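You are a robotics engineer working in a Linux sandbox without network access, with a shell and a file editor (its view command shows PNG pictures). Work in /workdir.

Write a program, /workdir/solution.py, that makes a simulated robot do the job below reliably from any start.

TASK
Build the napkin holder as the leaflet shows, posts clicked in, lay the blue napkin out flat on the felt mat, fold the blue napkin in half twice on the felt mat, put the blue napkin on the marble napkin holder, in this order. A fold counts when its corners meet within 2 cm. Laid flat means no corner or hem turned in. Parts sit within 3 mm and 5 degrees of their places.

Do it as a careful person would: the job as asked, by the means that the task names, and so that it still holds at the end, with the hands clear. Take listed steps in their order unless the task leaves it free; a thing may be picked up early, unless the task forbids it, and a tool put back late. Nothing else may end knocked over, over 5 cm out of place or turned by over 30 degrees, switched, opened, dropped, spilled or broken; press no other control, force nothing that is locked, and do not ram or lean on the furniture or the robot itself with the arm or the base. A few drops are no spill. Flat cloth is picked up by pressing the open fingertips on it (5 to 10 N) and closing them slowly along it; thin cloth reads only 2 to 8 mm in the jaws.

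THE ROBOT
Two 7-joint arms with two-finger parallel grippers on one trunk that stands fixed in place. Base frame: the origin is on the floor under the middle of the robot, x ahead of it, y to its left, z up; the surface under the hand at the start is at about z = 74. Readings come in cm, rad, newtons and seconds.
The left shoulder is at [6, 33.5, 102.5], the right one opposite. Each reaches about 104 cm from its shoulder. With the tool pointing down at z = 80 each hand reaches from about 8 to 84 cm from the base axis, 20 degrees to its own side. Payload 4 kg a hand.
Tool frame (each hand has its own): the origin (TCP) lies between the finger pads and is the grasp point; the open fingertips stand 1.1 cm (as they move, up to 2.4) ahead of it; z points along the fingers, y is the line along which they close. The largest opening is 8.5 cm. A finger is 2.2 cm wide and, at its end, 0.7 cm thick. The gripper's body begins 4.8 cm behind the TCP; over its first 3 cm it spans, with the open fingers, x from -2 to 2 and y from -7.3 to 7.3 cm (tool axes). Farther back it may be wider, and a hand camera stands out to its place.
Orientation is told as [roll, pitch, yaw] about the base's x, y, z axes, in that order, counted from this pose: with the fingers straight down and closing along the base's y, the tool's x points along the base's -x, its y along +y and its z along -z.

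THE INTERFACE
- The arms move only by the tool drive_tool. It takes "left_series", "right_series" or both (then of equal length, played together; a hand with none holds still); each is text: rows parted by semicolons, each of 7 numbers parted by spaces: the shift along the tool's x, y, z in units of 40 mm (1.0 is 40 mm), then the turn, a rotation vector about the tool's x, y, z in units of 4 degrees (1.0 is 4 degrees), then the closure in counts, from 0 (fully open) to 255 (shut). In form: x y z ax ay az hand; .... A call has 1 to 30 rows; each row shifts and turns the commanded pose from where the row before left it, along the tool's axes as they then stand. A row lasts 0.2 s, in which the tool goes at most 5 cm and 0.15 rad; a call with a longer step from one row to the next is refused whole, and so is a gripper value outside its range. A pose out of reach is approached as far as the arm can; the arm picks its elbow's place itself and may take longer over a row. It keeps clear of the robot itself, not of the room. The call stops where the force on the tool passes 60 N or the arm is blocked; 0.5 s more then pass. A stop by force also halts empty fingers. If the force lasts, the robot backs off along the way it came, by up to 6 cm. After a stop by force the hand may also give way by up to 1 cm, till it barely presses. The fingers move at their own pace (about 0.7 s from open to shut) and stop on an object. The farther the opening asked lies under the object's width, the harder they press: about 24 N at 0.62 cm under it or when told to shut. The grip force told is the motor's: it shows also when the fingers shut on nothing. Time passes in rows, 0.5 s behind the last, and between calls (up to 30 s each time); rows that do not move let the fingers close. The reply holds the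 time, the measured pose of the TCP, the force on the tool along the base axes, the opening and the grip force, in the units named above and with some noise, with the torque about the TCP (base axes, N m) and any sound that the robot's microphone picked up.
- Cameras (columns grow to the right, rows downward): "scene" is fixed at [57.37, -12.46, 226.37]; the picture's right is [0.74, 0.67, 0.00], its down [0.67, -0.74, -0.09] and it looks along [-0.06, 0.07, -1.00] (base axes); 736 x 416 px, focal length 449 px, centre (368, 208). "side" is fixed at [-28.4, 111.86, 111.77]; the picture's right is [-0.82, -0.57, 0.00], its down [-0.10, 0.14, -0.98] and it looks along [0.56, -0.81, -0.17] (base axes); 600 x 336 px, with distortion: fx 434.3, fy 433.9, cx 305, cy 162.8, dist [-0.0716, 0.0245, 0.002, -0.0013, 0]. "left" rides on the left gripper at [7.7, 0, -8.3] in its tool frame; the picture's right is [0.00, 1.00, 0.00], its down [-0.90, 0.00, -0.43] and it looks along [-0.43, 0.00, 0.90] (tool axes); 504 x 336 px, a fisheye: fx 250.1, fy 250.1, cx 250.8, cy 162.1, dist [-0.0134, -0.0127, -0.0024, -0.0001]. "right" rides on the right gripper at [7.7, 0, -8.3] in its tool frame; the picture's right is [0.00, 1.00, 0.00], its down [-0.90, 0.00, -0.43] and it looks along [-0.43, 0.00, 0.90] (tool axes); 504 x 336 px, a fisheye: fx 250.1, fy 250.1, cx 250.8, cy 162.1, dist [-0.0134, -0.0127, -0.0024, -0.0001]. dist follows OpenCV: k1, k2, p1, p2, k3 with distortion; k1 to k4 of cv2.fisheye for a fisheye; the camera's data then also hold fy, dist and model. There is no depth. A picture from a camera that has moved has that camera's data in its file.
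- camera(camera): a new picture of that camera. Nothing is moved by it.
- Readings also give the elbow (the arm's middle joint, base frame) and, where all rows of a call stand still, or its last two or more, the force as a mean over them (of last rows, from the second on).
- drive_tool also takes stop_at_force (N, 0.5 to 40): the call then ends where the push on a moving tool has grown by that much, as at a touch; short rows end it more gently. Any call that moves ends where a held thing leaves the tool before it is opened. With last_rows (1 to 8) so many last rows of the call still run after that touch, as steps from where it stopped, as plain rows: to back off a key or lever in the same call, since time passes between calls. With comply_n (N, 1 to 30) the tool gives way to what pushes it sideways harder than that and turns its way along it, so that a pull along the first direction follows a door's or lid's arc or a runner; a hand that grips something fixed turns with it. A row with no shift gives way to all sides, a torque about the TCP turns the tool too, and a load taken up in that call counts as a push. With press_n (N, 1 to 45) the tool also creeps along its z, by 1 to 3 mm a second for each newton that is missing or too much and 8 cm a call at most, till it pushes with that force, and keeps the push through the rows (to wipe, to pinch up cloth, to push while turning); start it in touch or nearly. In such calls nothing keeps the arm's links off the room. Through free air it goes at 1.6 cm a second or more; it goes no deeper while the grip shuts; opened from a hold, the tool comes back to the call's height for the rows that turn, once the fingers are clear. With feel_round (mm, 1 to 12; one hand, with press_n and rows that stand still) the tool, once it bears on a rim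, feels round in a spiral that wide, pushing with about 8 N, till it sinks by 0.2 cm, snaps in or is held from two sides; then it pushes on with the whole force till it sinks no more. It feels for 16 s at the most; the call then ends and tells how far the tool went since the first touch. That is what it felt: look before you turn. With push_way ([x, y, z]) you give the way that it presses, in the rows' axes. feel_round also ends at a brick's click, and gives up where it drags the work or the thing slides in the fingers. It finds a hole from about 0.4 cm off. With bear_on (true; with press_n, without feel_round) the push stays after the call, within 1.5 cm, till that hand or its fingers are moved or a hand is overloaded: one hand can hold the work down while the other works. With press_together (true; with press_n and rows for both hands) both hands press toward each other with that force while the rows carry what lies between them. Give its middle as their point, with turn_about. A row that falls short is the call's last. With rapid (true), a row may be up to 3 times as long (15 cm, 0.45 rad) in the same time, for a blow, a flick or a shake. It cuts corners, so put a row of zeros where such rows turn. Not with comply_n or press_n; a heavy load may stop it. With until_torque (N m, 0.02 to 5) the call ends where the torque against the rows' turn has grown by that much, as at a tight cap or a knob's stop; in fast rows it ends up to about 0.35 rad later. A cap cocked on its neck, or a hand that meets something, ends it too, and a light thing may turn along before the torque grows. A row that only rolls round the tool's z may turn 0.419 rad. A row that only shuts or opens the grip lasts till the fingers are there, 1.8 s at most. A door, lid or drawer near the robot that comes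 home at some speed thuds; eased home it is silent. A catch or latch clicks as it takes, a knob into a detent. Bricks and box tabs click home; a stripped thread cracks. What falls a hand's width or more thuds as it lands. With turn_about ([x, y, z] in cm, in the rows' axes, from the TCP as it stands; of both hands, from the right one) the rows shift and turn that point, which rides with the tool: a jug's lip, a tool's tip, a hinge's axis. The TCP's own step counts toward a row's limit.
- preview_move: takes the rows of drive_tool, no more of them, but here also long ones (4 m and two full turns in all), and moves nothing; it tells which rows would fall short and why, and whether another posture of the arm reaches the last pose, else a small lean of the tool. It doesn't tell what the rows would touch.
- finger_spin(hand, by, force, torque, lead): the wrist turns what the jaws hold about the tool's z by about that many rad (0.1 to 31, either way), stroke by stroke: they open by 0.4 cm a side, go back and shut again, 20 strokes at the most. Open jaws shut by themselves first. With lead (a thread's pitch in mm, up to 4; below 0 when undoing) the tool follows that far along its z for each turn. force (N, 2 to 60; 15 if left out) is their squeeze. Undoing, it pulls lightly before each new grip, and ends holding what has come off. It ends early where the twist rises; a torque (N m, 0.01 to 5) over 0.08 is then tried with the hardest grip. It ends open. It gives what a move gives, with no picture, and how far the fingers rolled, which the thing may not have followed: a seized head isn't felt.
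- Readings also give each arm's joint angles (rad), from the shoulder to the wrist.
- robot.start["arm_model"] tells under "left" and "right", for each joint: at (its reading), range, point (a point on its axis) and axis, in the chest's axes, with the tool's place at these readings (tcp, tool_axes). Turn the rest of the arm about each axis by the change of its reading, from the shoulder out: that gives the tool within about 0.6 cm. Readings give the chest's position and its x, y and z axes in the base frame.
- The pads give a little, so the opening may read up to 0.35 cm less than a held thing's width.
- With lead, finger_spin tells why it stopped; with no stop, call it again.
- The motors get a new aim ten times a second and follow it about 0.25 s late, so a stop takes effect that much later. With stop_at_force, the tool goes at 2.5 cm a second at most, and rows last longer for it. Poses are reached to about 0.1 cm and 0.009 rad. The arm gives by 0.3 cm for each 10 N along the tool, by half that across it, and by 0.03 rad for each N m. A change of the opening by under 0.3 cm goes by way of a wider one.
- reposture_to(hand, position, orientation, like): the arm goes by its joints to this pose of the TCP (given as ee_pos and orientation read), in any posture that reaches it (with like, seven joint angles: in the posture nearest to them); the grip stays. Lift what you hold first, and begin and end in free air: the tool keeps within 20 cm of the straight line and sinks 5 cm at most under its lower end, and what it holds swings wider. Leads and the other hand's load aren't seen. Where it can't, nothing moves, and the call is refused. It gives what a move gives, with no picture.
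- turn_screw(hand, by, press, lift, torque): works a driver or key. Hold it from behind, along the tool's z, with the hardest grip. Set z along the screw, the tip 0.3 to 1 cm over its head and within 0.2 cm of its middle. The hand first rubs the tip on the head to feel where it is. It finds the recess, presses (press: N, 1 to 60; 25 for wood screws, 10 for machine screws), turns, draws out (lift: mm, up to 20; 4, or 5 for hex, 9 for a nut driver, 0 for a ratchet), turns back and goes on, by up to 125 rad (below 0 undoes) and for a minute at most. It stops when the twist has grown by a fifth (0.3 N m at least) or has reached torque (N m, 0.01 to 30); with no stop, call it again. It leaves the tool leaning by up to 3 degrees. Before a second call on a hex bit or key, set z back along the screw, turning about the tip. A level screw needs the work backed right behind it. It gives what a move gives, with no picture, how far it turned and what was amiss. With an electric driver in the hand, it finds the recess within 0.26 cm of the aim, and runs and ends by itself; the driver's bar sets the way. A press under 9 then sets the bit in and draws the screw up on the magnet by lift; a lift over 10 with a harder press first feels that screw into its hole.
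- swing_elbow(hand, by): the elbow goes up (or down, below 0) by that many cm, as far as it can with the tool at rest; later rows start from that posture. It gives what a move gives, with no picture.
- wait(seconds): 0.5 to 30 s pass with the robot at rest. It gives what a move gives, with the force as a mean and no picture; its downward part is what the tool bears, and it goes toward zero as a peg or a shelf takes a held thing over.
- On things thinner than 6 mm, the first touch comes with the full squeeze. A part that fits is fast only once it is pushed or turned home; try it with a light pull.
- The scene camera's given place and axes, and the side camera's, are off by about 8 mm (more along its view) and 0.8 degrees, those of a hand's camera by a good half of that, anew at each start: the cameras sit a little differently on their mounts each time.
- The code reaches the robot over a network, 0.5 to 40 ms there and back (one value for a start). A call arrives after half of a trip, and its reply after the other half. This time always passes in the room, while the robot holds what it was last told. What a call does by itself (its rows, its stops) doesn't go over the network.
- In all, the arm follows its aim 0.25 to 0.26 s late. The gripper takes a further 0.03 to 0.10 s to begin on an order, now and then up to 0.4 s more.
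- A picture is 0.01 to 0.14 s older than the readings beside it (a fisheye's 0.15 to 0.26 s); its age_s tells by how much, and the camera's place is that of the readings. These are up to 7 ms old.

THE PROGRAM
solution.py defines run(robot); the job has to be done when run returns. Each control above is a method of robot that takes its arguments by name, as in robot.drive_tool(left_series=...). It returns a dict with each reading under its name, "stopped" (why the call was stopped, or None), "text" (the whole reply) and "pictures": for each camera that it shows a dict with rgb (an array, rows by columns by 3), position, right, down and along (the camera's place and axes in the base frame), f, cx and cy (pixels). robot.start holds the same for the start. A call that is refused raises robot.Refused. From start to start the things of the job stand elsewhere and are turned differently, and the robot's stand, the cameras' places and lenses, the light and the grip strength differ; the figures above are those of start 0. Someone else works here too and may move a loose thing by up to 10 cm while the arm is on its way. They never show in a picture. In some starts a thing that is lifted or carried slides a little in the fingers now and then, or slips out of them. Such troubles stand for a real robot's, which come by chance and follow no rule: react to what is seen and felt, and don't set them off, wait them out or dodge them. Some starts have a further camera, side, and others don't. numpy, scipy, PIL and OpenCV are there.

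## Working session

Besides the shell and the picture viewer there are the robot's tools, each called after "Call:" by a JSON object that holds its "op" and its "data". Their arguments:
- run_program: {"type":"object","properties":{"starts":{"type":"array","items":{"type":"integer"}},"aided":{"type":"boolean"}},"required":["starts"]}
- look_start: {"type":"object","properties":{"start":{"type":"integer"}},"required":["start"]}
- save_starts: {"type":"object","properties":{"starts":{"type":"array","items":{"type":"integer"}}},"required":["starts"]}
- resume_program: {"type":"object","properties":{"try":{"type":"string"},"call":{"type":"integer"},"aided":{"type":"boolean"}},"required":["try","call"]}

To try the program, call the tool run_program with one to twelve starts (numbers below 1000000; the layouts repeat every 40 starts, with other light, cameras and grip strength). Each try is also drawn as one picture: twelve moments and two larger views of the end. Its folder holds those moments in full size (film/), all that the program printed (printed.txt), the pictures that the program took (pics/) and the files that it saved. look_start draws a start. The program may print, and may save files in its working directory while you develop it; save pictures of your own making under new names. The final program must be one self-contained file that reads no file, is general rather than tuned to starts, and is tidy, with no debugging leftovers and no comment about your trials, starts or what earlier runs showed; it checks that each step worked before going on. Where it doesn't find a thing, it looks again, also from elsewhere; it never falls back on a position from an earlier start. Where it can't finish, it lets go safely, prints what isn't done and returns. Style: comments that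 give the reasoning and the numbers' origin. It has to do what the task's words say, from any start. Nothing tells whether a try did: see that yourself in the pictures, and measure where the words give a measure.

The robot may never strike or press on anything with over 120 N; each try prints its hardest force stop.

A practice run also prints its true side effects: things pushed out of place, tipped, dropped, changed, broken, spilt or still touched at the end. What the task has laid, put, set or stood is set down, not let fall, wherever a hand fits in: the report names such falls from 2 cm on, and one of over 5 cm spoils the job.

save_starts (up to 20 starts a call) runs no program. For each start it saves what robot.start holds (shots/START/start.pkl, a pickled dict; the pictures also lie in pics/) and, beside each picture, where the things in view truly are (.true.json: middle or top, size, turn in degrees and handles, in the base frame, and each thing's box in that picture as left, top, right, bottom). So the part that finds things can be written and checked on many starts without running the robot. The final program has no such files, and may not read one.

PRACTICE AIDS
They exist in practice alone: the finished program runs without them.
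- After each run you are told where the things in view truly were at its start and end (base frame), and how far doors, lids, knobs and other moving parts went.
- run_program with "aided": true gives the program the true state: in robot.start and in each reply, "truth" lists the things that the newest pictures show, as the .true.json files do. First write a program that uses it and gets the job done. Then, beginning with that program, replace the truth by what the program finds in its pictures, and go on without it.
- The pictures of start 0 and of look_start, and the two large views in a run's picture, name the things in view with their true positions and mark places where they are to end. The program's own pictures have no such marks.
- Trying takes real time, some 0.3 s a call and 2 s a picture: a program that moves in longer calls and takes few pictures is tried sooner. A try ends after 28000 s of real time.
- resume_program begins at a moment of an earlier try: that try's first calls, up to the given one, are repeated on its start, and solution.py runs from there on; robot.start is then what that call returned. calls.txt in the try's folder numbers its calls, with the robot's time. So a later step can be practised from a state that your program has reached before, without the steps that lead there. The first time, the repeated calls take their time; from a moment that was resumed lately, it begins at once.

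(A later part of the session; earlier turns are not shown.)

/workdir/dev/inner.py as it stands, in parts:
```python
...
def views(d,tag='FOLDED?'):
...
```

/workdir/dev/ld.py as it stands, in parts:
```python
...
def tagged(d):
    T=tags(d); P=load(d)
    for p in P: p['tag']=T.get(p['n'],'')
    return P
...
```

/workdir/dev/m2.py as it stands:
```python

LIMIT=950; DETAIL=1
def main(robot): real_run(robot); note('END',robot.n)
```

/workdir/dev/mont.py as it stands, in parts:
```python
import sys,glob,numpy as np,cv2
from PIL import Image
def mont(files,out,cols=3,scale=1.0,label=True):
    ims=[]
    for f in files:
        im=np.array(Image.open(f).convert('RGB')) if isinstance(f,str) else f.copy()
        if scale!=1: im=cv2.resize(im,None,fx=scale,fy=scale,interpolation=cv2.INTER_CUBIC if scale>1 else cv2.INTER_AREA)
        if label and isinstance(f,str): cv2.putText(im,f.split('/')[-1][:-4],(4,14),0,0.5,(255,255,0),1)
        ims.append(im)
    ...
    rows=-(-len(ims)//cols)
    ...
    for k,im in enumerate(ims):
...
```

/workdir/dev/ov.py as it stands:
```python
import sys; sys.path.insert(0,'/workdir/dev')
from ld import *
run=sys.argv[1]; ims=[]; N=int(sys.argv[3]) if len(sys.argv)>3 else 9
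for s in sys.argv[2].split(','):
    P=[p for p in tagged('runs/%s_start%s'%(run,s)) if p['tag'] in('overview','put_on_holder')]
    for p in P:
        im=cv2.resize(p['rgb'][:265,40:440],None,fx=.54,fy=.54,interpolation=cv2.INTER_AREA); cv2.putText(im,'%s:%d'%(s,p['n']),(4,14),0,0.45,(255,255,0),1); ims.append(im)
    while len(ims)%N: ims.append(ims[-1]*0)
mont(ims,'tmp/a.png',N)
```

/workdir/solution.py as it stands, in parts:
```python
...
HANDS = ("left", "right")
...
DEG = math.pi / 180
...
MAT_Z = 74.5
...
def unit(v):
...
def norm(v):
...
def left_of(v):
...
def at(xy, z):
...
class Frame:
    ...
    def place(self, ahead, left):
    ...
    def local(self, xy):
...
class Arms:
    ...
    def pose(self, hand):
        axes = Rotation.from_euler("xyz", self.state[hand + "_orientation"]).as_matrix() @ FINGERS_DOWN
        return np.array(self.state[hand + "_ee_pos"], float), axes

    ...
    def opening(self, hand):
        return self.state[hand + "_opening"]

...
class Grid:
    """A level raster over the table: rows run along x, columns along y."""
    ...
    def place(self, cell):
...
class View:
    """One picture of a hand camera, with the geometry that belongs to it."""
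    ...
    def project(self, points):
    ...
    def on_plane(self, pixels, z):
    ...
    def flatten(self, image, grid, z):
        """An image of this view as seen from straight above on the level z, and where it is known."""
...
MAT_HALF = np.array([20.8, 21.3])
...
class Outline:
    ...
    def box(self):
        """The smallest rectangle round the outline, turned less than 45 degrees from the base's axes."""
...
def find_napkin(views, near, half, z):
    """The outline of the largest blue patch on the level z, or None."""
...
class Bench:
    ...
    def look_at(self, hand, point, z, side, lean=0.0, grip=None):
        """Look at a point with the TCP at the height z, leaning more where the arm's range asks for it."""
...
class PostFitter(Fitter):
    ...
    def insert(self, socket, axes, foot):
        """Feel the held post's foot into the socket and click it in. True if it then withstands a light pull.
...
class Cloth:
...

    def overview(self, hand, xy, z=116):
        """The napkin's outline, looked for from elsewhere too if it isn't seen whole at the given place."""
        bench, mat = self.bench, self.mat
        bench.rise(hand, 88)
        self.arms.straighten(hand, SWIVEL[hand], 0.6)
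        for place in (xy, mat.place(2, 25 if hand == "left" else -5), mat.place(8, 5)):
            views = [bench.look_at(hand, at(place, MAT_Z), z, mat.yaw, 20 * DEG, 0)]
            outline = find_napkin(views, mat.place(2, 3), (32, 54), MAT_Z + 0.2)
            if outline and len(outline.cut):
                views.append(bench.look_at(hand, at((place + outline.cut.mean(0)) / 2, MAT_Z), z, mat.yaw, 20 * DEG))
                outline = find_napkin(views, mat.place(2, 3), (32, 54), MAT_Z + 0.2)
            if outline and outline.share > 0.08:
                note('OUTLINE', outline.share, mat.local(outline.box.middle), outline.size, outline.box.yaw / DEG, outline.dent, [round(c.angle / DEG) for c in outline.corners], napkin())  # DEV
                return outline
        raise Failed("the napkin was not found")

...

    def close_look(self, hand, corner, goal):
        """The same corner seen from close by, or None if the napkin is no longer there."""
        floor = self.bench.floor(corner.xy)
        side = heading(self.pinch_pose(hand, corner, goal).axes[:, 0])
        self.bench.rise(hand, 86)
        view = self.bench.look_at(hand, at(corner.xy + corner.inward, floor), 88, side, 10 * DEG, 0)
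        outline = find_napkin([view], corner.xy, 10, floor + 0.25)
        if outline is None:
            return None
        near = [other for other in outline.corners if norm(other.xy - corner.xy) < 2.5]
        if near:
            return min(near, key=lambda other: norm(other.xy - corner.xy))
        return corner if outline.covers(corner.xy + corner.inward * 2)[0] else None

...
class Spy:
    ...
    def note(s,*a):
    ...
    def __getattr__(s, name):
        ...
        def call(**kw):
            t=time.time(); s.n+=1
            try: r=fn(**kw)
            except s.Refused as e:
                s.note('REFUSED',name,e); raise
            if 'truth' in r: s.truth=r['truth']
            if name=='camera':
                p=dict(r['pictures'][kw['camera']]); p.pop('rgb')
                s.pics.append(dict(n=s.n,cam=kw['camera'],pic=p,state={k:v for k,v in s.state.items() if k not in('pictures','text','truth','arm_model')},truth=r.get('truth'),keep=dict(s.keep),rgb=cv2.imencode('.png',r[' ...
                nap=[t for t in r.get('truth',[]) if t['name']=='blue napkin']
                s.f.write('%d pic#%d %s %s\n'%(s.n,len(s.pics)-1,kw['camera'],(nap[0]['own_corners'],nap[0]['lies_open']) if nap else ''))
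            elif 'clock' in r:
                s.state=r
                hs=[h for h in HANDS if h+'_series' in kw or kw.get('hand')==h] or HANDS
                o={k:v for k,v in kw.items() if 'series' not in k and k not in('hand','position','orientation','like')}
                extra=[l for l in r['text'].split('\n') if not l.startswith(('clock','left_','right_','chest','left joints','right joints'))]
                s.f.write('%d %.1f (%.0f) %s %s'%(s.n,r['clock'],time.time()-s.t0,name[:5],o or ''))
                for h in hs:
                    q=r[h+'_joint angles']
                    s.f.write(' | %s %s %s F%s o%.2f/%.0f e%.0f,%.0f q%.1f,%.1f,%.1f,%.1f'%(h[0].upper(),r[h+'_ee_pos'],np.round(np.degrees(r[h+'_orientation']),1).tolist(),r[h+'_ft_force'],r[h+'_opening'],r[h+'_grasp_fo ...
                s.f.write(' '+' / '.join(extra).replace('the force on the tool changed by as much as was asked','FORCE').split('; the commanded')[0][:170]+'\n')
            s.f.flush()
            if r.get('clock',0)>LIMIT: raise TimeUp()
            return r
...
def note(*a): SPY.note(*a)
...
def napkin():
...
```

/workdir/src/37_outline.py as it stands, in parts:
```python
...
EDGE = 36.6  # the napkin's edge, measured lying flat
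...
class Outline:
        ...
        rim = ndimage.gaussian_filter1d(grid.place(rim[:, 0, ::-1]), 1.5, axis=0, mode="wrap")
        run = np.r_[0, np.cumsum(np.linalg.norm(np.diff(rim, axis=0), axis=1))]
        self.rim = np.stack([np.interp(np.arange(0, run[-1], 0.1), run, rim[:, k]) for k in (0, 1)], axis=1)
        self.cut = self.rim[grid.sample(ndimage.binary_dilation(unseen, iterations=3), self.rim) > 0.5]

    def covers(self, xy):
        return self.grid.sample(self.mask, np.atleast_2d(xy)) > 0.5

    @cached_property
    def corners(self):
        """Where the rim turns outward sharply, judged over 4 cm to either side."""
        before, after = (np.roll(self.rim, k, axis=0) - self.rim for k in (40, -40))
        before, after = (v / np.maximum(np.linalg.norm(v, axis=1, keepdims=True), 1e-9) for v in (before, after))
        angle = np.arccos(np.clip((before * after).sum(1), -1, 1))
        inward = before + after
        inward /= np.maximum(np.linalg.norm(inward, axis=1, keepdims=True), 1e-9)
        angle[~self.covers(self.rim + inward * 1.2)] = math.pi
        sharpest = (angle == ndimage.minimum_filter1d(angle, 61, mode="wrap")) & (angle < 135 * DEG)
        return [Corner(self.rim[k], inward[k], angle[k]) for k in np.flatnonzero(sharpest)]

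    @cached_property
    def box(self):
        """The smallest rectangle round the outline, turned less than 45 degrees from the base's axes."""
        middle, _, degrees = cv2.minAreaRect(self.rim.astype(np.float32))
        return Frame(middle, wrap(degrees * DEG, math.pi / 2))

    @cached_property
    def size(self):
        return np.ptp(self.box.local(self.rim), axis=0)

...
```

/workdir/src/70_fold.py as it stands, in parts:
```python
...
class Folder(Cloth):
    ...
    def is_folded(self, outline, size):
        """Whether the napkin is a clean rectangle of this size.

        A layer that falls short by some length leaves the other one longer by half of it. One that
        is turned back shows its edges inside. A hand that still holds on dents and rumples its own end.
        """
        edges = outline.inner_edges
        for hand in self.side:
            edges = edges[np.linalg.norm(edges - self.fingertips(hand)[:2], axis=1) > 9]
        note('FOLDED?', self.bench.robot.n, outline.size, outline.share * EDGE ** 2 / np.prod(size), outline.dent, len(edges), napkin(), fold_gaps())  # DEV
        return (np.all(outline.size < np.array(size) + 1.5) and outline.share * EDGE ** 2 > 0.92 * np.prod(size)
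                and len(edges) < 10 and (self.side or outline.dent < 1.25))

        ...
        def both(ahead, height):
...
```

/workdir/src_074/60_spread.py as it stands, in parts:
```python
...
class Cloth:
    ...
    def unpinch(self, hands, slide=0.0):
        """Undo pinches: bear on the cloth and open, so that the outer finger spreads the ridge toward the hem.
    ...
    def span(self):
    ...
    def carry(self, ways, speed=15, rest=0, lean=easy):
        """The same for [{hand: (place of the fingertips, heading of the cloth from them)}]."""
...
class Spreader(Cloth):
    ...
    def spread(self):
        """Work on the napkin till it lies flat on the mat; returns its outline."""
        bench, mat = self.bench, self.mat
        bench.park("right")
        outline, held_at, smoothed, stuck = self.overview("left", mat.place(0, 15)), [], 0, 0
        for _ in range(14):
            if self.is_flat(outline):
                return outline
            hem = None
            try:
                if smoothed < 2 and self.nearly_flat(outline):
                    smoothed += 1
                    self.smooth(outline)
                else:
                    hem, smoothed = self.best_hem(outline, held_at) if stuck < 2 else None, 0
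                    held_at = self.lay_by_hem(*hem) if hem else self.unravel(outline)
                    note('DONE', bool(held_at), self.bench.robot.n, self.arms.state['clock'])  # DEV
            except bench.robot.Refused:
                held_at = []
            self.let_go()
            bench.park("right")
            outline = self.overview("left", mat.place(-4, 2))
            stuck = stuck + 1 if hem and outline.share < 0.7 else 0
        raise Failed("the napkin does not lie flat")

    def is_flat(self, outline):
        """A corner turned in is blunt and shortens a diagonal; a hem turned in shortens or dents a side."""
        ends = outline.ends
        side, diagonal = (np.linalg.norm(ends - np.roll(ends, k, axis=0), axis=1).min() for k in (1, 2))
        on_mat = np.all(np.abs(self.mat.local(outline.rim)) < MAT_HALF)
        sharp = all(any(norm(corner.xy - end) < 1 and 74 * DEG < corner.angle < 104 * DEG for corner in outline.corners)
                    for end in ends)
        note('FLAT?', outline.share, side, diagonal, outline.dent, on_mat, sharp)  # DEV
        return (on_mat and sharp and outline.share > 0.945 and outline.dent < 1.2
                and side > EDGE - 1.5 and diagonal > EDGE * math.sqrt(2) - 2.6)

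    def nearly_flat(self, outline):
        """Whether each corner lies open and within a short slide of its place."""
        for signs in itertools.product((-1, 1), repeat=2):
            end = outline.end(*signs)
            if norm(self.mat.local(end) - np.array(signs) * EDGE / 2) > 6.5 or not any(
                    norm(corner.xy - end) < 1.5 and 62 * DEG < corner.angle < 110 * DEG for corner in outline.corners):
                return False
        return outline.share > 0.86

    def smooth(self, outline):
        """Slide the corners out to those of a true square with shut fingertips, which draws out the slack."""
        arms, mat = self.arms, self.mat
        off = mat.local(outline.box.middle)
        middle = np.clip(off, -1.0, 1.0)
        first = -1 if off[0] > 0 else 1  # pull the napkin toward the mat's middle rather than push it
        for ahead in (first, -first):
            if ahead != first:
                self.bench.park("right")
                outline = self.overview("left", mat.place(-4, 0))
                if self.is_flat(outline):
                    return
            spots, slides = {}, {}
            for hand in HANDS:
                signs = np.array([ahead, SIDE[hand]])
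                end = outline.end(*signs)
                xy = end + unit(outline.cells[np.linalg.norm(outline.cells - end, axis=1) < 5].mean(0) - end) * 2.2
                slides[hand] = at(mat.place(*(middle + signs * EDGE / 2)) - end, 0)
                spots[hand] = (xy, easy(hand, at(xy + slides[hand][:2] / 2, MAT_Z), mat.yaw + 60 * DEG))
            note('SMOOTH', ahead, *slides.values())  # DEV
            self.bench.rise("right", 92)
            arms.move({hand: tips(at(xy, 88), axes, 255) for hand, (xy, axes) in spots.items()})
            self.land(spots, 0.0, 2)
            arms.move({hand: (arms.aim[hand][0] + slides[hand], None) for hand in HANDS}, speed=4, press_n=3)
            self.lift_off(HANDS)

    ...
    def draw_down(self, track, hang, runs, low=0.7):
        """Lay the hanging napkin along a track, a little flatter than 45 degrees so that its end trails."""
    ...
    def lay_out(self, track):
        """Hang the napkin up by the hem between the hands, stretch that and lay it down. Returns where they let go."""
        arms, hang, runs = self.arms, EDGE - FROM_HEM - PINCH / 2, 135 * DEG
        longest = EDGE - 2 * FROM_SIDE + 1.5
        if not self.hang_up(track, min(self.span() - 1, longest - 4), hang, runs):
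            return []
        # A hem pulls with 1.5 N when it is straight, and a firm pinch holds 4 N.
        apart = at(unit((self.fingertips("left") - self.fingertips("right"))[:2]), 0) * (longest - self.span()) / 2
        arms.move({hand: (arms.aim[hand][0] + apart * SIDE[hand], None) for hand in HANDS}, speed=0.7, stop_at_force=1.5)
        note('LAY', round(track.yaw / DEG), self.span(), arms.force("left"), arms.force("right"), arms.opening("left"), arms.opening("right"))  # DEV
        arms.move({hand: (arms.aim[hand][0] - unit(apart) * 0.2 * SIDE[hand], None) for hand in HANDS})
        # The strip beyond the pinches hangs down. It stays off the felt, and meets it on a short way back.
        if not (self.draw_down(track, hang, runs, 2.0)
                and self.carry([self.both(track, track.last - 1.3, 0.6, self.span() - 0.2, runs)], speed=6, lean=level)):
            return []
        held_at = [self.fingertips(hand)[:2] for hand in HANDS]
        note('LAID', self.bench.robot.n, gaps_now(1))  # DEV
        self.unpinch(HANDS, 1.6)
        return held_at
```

View /workdir/tmp/a.png

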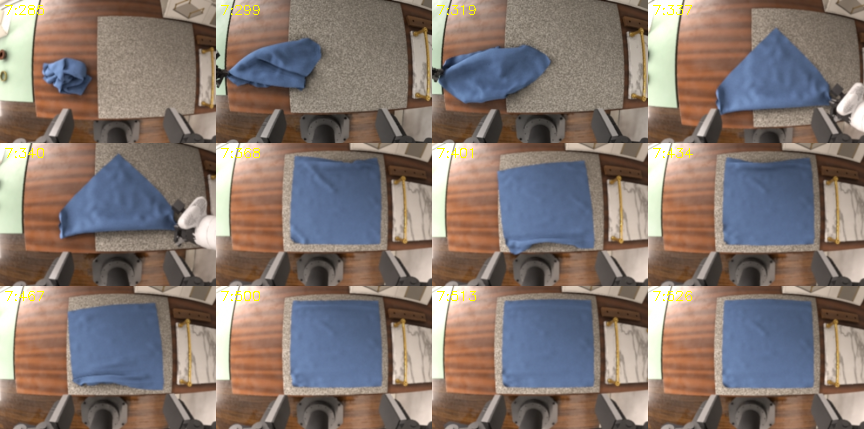

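```bash
cd /workdir; python - <<'P'
import sys; sys.path.insert(0,'dev'); sys.path.insert(0,'.')
from ld import *
import solution as S
ims=[]
for p in tagged('runs/074_start7'):
    if p['n']<335 or p['cam']=='scene' or p['tag'] not in('close_look','overview'): continue
    T=[t for t in (p['truth'] or []) if t['name']=='blue napkin']
    if not T: continue
    h=p['cam']; st=p['state']; axes=S.Rotation.from_euler('xyz',st[h+'_orientation']).as_matrix()@S.FINGERS_DOWN
    v=S.View(p['pic'],(np.array(st[h+'_ee_pos']),axes),st[h+'_opening'],*p['keep'][h])
    c=np.array(T[0]['own_corners'][1]); u=v.project(c); r=int(250*5/np.linalg.norm(c-v.origin))
    if r<22 or not(r<u[0]<504-r and r<u[1]<336-r): continue
    im=cv2.resize(p['rgb'][int(u[1])-r:int(u[1])+r,int(u[0])-r:int(u[0])+r],(260,260),interpolation=cv2.INTER_CUBIC); im=np.clip(im*1.3,0,255).astype(np.uint8)
    cv2.circle(im,(130,130),2,(255,0,0),-1); cv2.putText(im,'%d %s z%.1f'%(p['n'],p['tag'][:5],c[2]),(3,12),0,0.45,(255,255,0),1); ims.append(im)
mont(ims,'tmp/a.png',5)
P
grep -E "^## (OUTLINE|LAID|SINGLE|APEX|PINCHED|CORNER)" runs/074_start7/log.txt | head -24 | sed -E 's/\[[0-9, ]+\] T/T/' | cut -c1-170
```

```text
## OUTLINE 0.17 [-3.85, 34.91] [13.96, 21.54] -5.74 3.15 T[[47.3, 24.0, 74.1], [53.2, 10.8, 74.1], [52.0, 20.9, 79.4], [53.6, 32.8, 74.1]] 0.17
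## CORNER left ([59.8, 31.6], -142, 104) off[6.3, 13.2]
## PINCHED {'l': 0.23}
## OUTLINE 0.34 [-3.81, 30.37] [17.34, 39.17] -4.55 4.26 T[[44.3, 4.2, 74.6], [57.2, -2.4, 76.4], [47.1, 12.6, 74.8], [52.2, 33.3, 74.2]] 0.35
## SINGLE 35.77 128.18 off[1.0, 15.3] off[2.5, 23.8]
## CORNER left ([58.2, -2.7], 106, 125) off[1.0, 15.5]
## PINCHED {'l': 0.18}
## OUTLINE 0.50 [-8.59, 29.74] [18.57, 47.34] 5.82 7.98 T[[56.9, 11.7, 74.2], [53.3, 37.5, 74.9], [49.7, 20.9, 74.1], [53.7, -6.8, 76.1]] 0.5
## SINGLE 39.88 104.17 off[0.4, 18.6] off[1.7, 15.4]
## CORNER right ([53.7, -6.9], 95, 104) off[0.1, 18.8]
## PINCHED {'r': 0.2}
## OUTLINE 0.51 [-1.62, 14.71] [27.69, 40.49] 3.31 3.71 T[[70.4, 0.4, 75.8], [46.1, 21.3, 74.9], [65.0, 2.2, 74.6], [44.5, -21.9, 74.7]] 0.53
## APEX 32.31 92.23 off[0.1, 5.7] off[2.4, 29.6]
## CORNER left ([70.6, 0.4], 180, 91) off[0.2, 5.9]
## PINCHED {'l': 0.2}
## LAID 355 T[[72.0, 4.3, 74.6], [41.4, 3.3, 76.0], [39.4, -31.2, 74.6], [71.5, -31.3, 74.6]] 0.88 gaps[30.6, 32.1, 34.6, 35.6, 45.9, 48.2]
## OUTLINE 0.93 [0.16, -0.05] [36.56, 36.19] -1.46 3.37 T[[77.1, 3.8, 74.7], [42.1, 3.8, 76.0], [39.5, -31.1, 74.6], [76.1, -30.9, 75.2]] 0.95
## CORNER left ([42.4, 4.9], -58, 123) off[1.1, 34.8]
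## CORNER right ([39.7, -30.8], 46, 93) off[0.4, 34.7]
## PINCHED {'l': 0.2, 'r': 0.19}
## LAID 388 T[[70.7, 9.4, 74.7], [42.6, 2.9, 76.4], [42.6, -30.2, 74.6], [74.4, -27.0, 75.3]] 0.84 gaps[28.9, 32.0, 33.1, 36.6, 43.7, 48.6]
## OUTLINE 0.91 [-3.59, 2.36] [36.4, 36.48] 5.63 3.47 T[[70.6, 9.4, 74.7], [37.0, 2.9, 75.9], [37.8, -30.0, 74.6], [74.2, -27.1, 75.3]] 0.92
## CORNER left ([70.5, 9.2], -128, 90) off[0.2, 34.1]
## CORNER right ([74.2, -26.9], 143, 94) off[0.2, 36.5]
```

View /workdir/tmp/a.png

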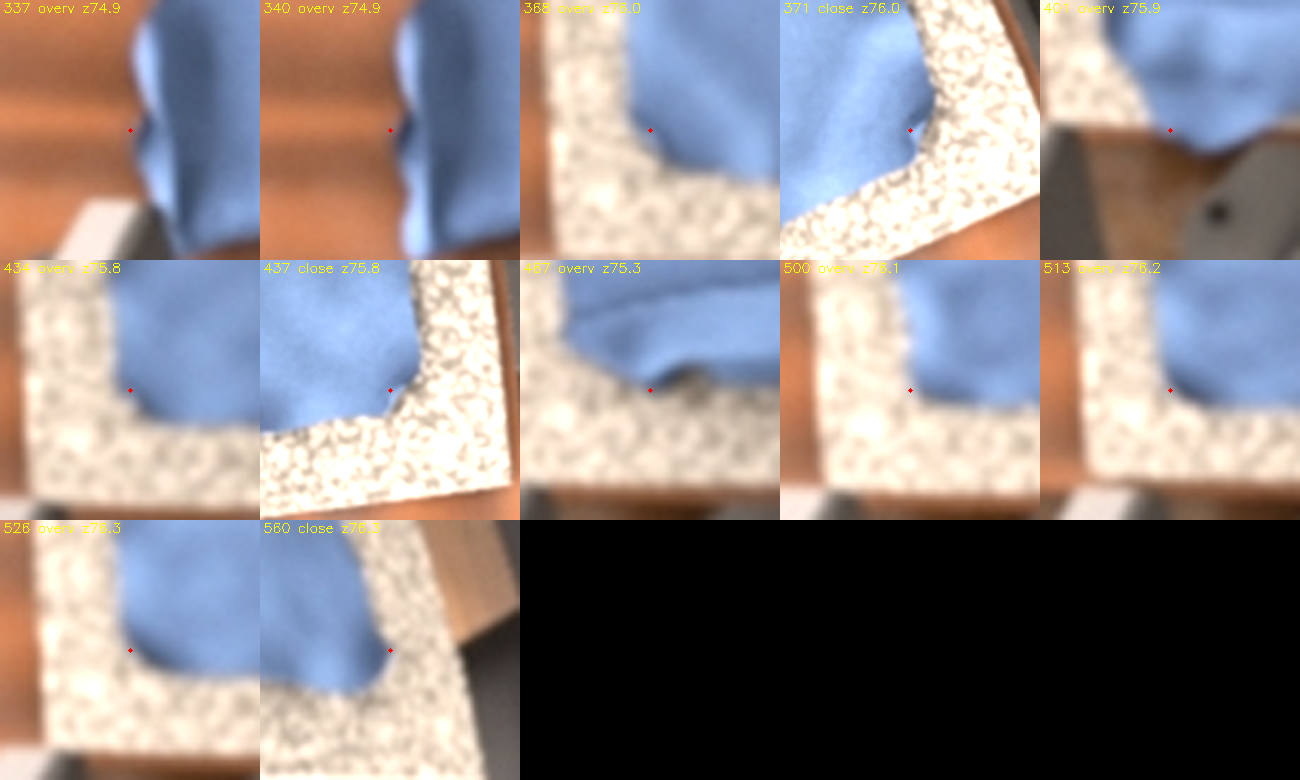

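```bash
cd /workdir; grep -E "^## (SINGLE|APEX|DONE|FLAT\?|SMOOTH|LAY)" runs/074_start0/log.txt | cut -c1-110 | paste - - | head -20; echo; grep -E "^## (DONE|FLAT\?|SMOOTH|LAY)" runs/074_start2/log.txt | cut -c1-70 | paste - - ; python dev/ov.py 074 0,2 8
```

```text
## FLAT? 0.18 8.78 20.70 3.13 False False	## SINGLE 30.39 150.00 off[9.6, 14.2] off[4.8, 5.8]
## SINGLE 30.75 109.73 off[1.5, 11.2] off[5.8, 10.3]	## SINGLE 28.57 120.92 off[2.2, 12.7] off[4.6, 9.2]
## DONE False 484 740.30	## FLAT? 0.27 6.24 35.98 4.44 False False
## SINGLE 20.20 77.46 off[0.3, 8.8] off[14.3, 15.6]	## SINGLE 33.64 104.27 off[10.2, 21.2] off[3.8, 5.7]
## SINGLE 35.90 62.67 off[0.4, 13.8] off[6.8, 12.3]	## APEX 28.55 98.45 off[0.5, 16.1] off[3.7, 13.3]
## LAY -1 30.60 [-0.4, -0.3, -0.1] [1.1, 1.6, -0.4] 0.19 0.18	## DONE True 584 942.30

## FLAT? 0.16 7.45 22.16 3.64 False False	## LAY 0 28.54 [0.0, -0.7, -0.5] [-0.3, 0.5, 0.3] 0.18 0.19
## DONE True 293 438.10	## FLAT? 0.80 28.66 45.60 2.48 True False
## LAY 180 33.11 [-0.4, -1.5, 0.6] [-0.4, 1.3, -0.3] 0.21 0.19	## DONE True 327 497.20
## FLAT? 0.94 35.05 50.08 1.98 True True	## SMOOTH 1 [0.83, 1.02, 0.0] [0.8, -0.26, 0.0]
## FLAT? 0.95 35.05 50.36 1.89 True True	## SMOOTH -1 [-0.41, 1.06, 0.0] [-0.53, -0.5, 0.0]
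## FLAT? 0.96 35.49 50.48 1.50 True True	## SMOOTH 1 [0.58, 0.63, 0.0] [0.41, -0.2, 0.0]
## FLAT? 0.97 35.36 50.47 1.38 True True	## SMOOTH -1 [-0.53, 0.68, 0.0] [-0.45, -0.57, 0.0]
## FLAT? 0.97 35.67 50.46 1.19 True True	
```

View /workdir/tmp/a.png

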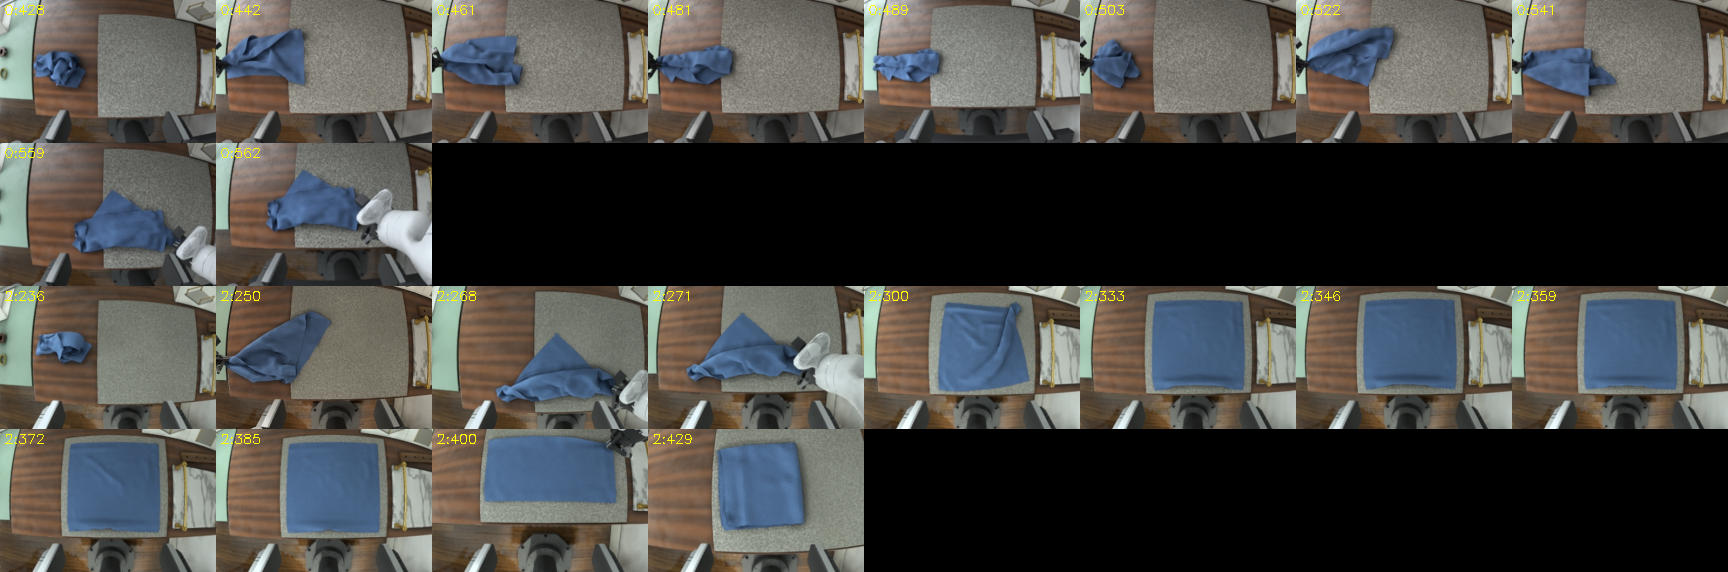

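```bash
cd /workdir; python - <<'P'
import sys; sys.path.insert(0,'dev'); sys.path.insert(0,'.')
from ld import *
import solution as S
ims=[]
for d,ns in (('074_start2',(333,359,385)),('074_start7',(368,434,401)),('074_start12',None),('074_start5',None),('074_start11',None)):
    P=[p for p in tagged('runs/'+d) if p['tag']=='overview' and p['cam']=='left']
    out=[]
    for p in P:
        if ns and p['n'] not in ns: continue
        h=p['cam']; st=p['state']; axes=S.Rotation.from_euler('xyz',st[h+'_orientation']).as_matrix()@S.FINGERS_DOWN
        v=S.View(p['pic'],(np.array(st[h+'_ee_pos']),axes),st[h+'_opening'],*p['keep'][h])
        o=S.find_napkin([v],v.on_plane(np.array([250.,130]),74.7),40,74.7)
        if o.share<0.85: continue
        g=S.Grid(o.box.middle,21,0.12); a,_=v.flatten(v.rgb,g,74.7); m=np.median(a[100:250,100:250,2])
        a=np.ascontiguousarray(np.clip((a/m-0.25)*230,0,255).astype(np.uint8)[::-1,::-1]); cv2.putText(a,'%s:%d d%.1f e%d'%(d[9:],p['n'],o.dent,len(o.inner_edges)),(60,170),0,0.5,(255,255,0),1); out.append(a)
    ims+=out[:3] if ns else out[-2:] if d.endswith('12') else out[-1:]
mont(ims,'tmp/a.png',5)
P
```

```text
(no output)
```

View /workdir/tmp/a.png

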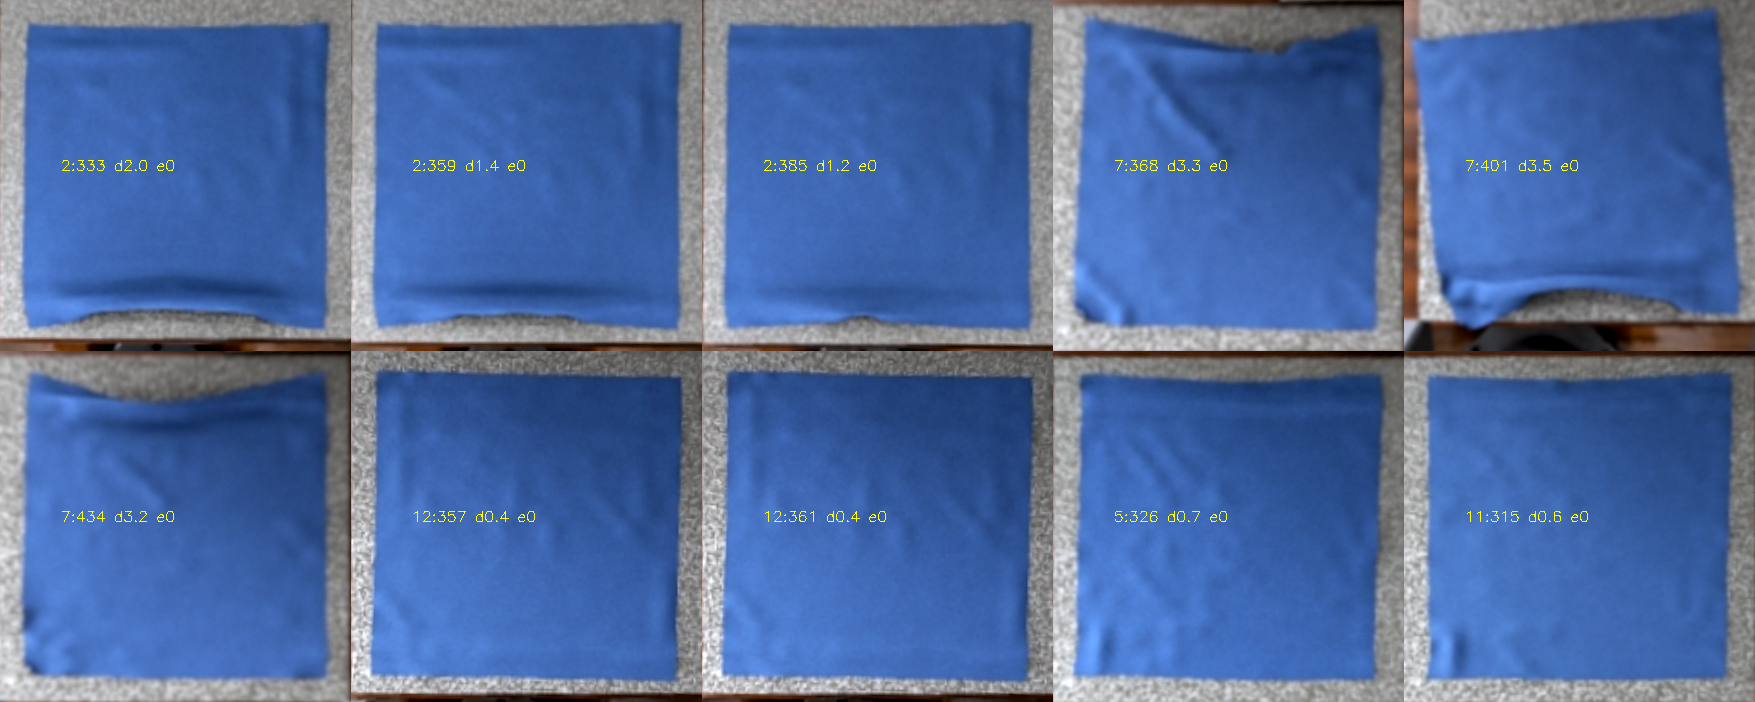

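```bash
cd /workdir; python - <<'P'
s=open('src/37_outline.py').read()
a=s.index('    @cached_property\n    def dent'); b=s.index('    @cached_property\n    def inner_edges')
s=s[:a]+'''    @cached_property
    def strays(self):
        """How far each point of the rim lies inside the straight lines between the four ends."""
        return np.min([(self.rim - a) @ left_of(unit(b - a)) for a, b in zip(self.ends, np.roll(self.ends, -1, axis=0))], axis=0)

    @cached_property
    def dent(self):
        return float(self.strays.max())

    def has_corner(self, xy, within, least, most):
        """Whether there is a corner near a place with an angle between these, in degrees."""
        return any(norm(corner.xy - xy) < within and least < corner.angle / DEG < most for corner in self.corners)

'''+s[b:]
open('src/37_outline.py','w').write(s)

s=open('src/60_spread.py').read()
a=s.index('    def is_flat'); b=s.index('    def smooth')
s=s[:a]+'''    def is_flat(self, outline):
        """A corner turned in is blunt and shortens a diagonal; a hem turned in shortens or dents a side."""
        ends = outline.ends
        side, diagonal = (np.linalg.norm(ends - np.roll(ends, k, axis=0), axis=1).min() for k in (1, 2))
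        on_mat = np.all(np.abs(self.mat.local(outline.rim)) < MAT_HALF)
        note('FLAT?', outline.share, side, diagonal, outline.dent, on_mat, [outline.has_corner(end, 1, 74, 104) for end in ends].count(True))  # DEV
        return (on_mat and outline.share > 0.945 and outline.dent < 0.9
                and side > EDGE - 1.9 and diagonal > EDGE * math.sqrt(2) - 2.6
                and all(outline.has_corner(end, 1, 74, 104) or self.curls_up(end) for end in ends))

    def curls_up(self, end):
        """A tip that merely curls up is blunt from above too, but shows again when seen at 45 degrees from inside."""
        mat = self.mat
        inside = mat.place(*(mat.local(end) - np.sign(mat.local(end)) * (8, 26)))
        seen = find_napkin([self.bench.look_at("left", at(inside, MAT_Z), 92, mat.yaw, 20 * DEG, 0)], end, 10, MAT_Z + 0.2)
        note('CURL', end, seen and [round(c.angle / DEG) for c in seen.corners if norm(c.xy - end) < 3], napkin())  # DEV
        return bool(seen) and seen.has_corner(end, 3, 60, 102)

    def nearly_flat(self, outline):
        """Whether each corner lies open and within a short slide of its place, and no hem is rolled far under."""
        for signs in itertools.product((-1, 1), repeat=2):
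            end = outline.end(*signs)
            if norm(self.mat.local(end) - np.array(signs) * EDGE / 2) > 6.5 or not outline.has_corner(end, 1.5, 62, 116):
                return False
        return outline.share > 0.86 and outline.dent < 2.4

'''+s[b:]
s=s.replace('''        if not (self.draw_down(track, hang, runs, 2.0)
                and self.carry([self.both(track, track.last - 1.3, 0.6, self.span() - 0.2, runs)], speed=6, lean=level)):''','''        self.variant = (getattr(self, 'variant', self.bench.robot.n) + 1) % 2  # DEV
        low, back, slide = ((2.0, 1.3, 1.6), (3.2, 2.6, 2.7))[self.variant]
        note('VARIANT', self.variant)  # DEV
        if not (self.draw_down(track, hang, runs, low)
                and self.carry([self.both(track, track.last - back, 0.6, self.span() - 0.2, runs)], speed=6, lean=level)):''')
s=s.replace("self.unpinch(HANDS, 1.6)","self.unpinch(HANDS, slide)")
s=s.replace("for _ in range(14):","for _ in range(18):")
open('src/60_spread.py','w').write(s)

s=open('src/70_fold.py').read()
s=s.replace("(self.side or outline.dent < 1.25))","(bool(self.side) or np.abs(outline.strays).max() < 1.25))")
s=s.replace("outline.dent, len(edges)","np.abs(outline.strays).max(), len(edges)")
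open('src/70_fold.py','w').write(s)
P
sed -i 's/LIMIT=950/LIMIT=1100/' dev/m2.py; dev/B.sh m2; python - <<'P'
import sys; sys.path.insert(0,'dev')
from inner import *
for d in '074_start2 074_start5 074_start11 074_start12 074_start7'.split():
    print(d,end=' ')
    for v,h,C,l in views('runs/'+d,'FLAT?'):
        o=S.find_napkin([v],v.on_plane(np.array([250.,130]),74.7),40,74.7)
        if o.share>0.9: print('%.2f/%.2f'%(o.dent,o.strays.min()),end=' ')
    print()
P
python -m pyflakes solution.py 2>/dev/null | head
```

```text
074_start2 1.96/-0.89 1.97/-0.82 1.42/-0.69 1.23/-0.60 1.24/-0.60 
074_start5 0.66/-0.51 
074_start11 0.58/-0.42 
074_start12 0.19/-0.55 0.00/-0.44 -0.00/-0.43 
074_start7 3.33/-1.38 3.52/-1.65 3.23/-1.04 1.02/-0.81 0.51/-0.84 0.21/-0.85 
```

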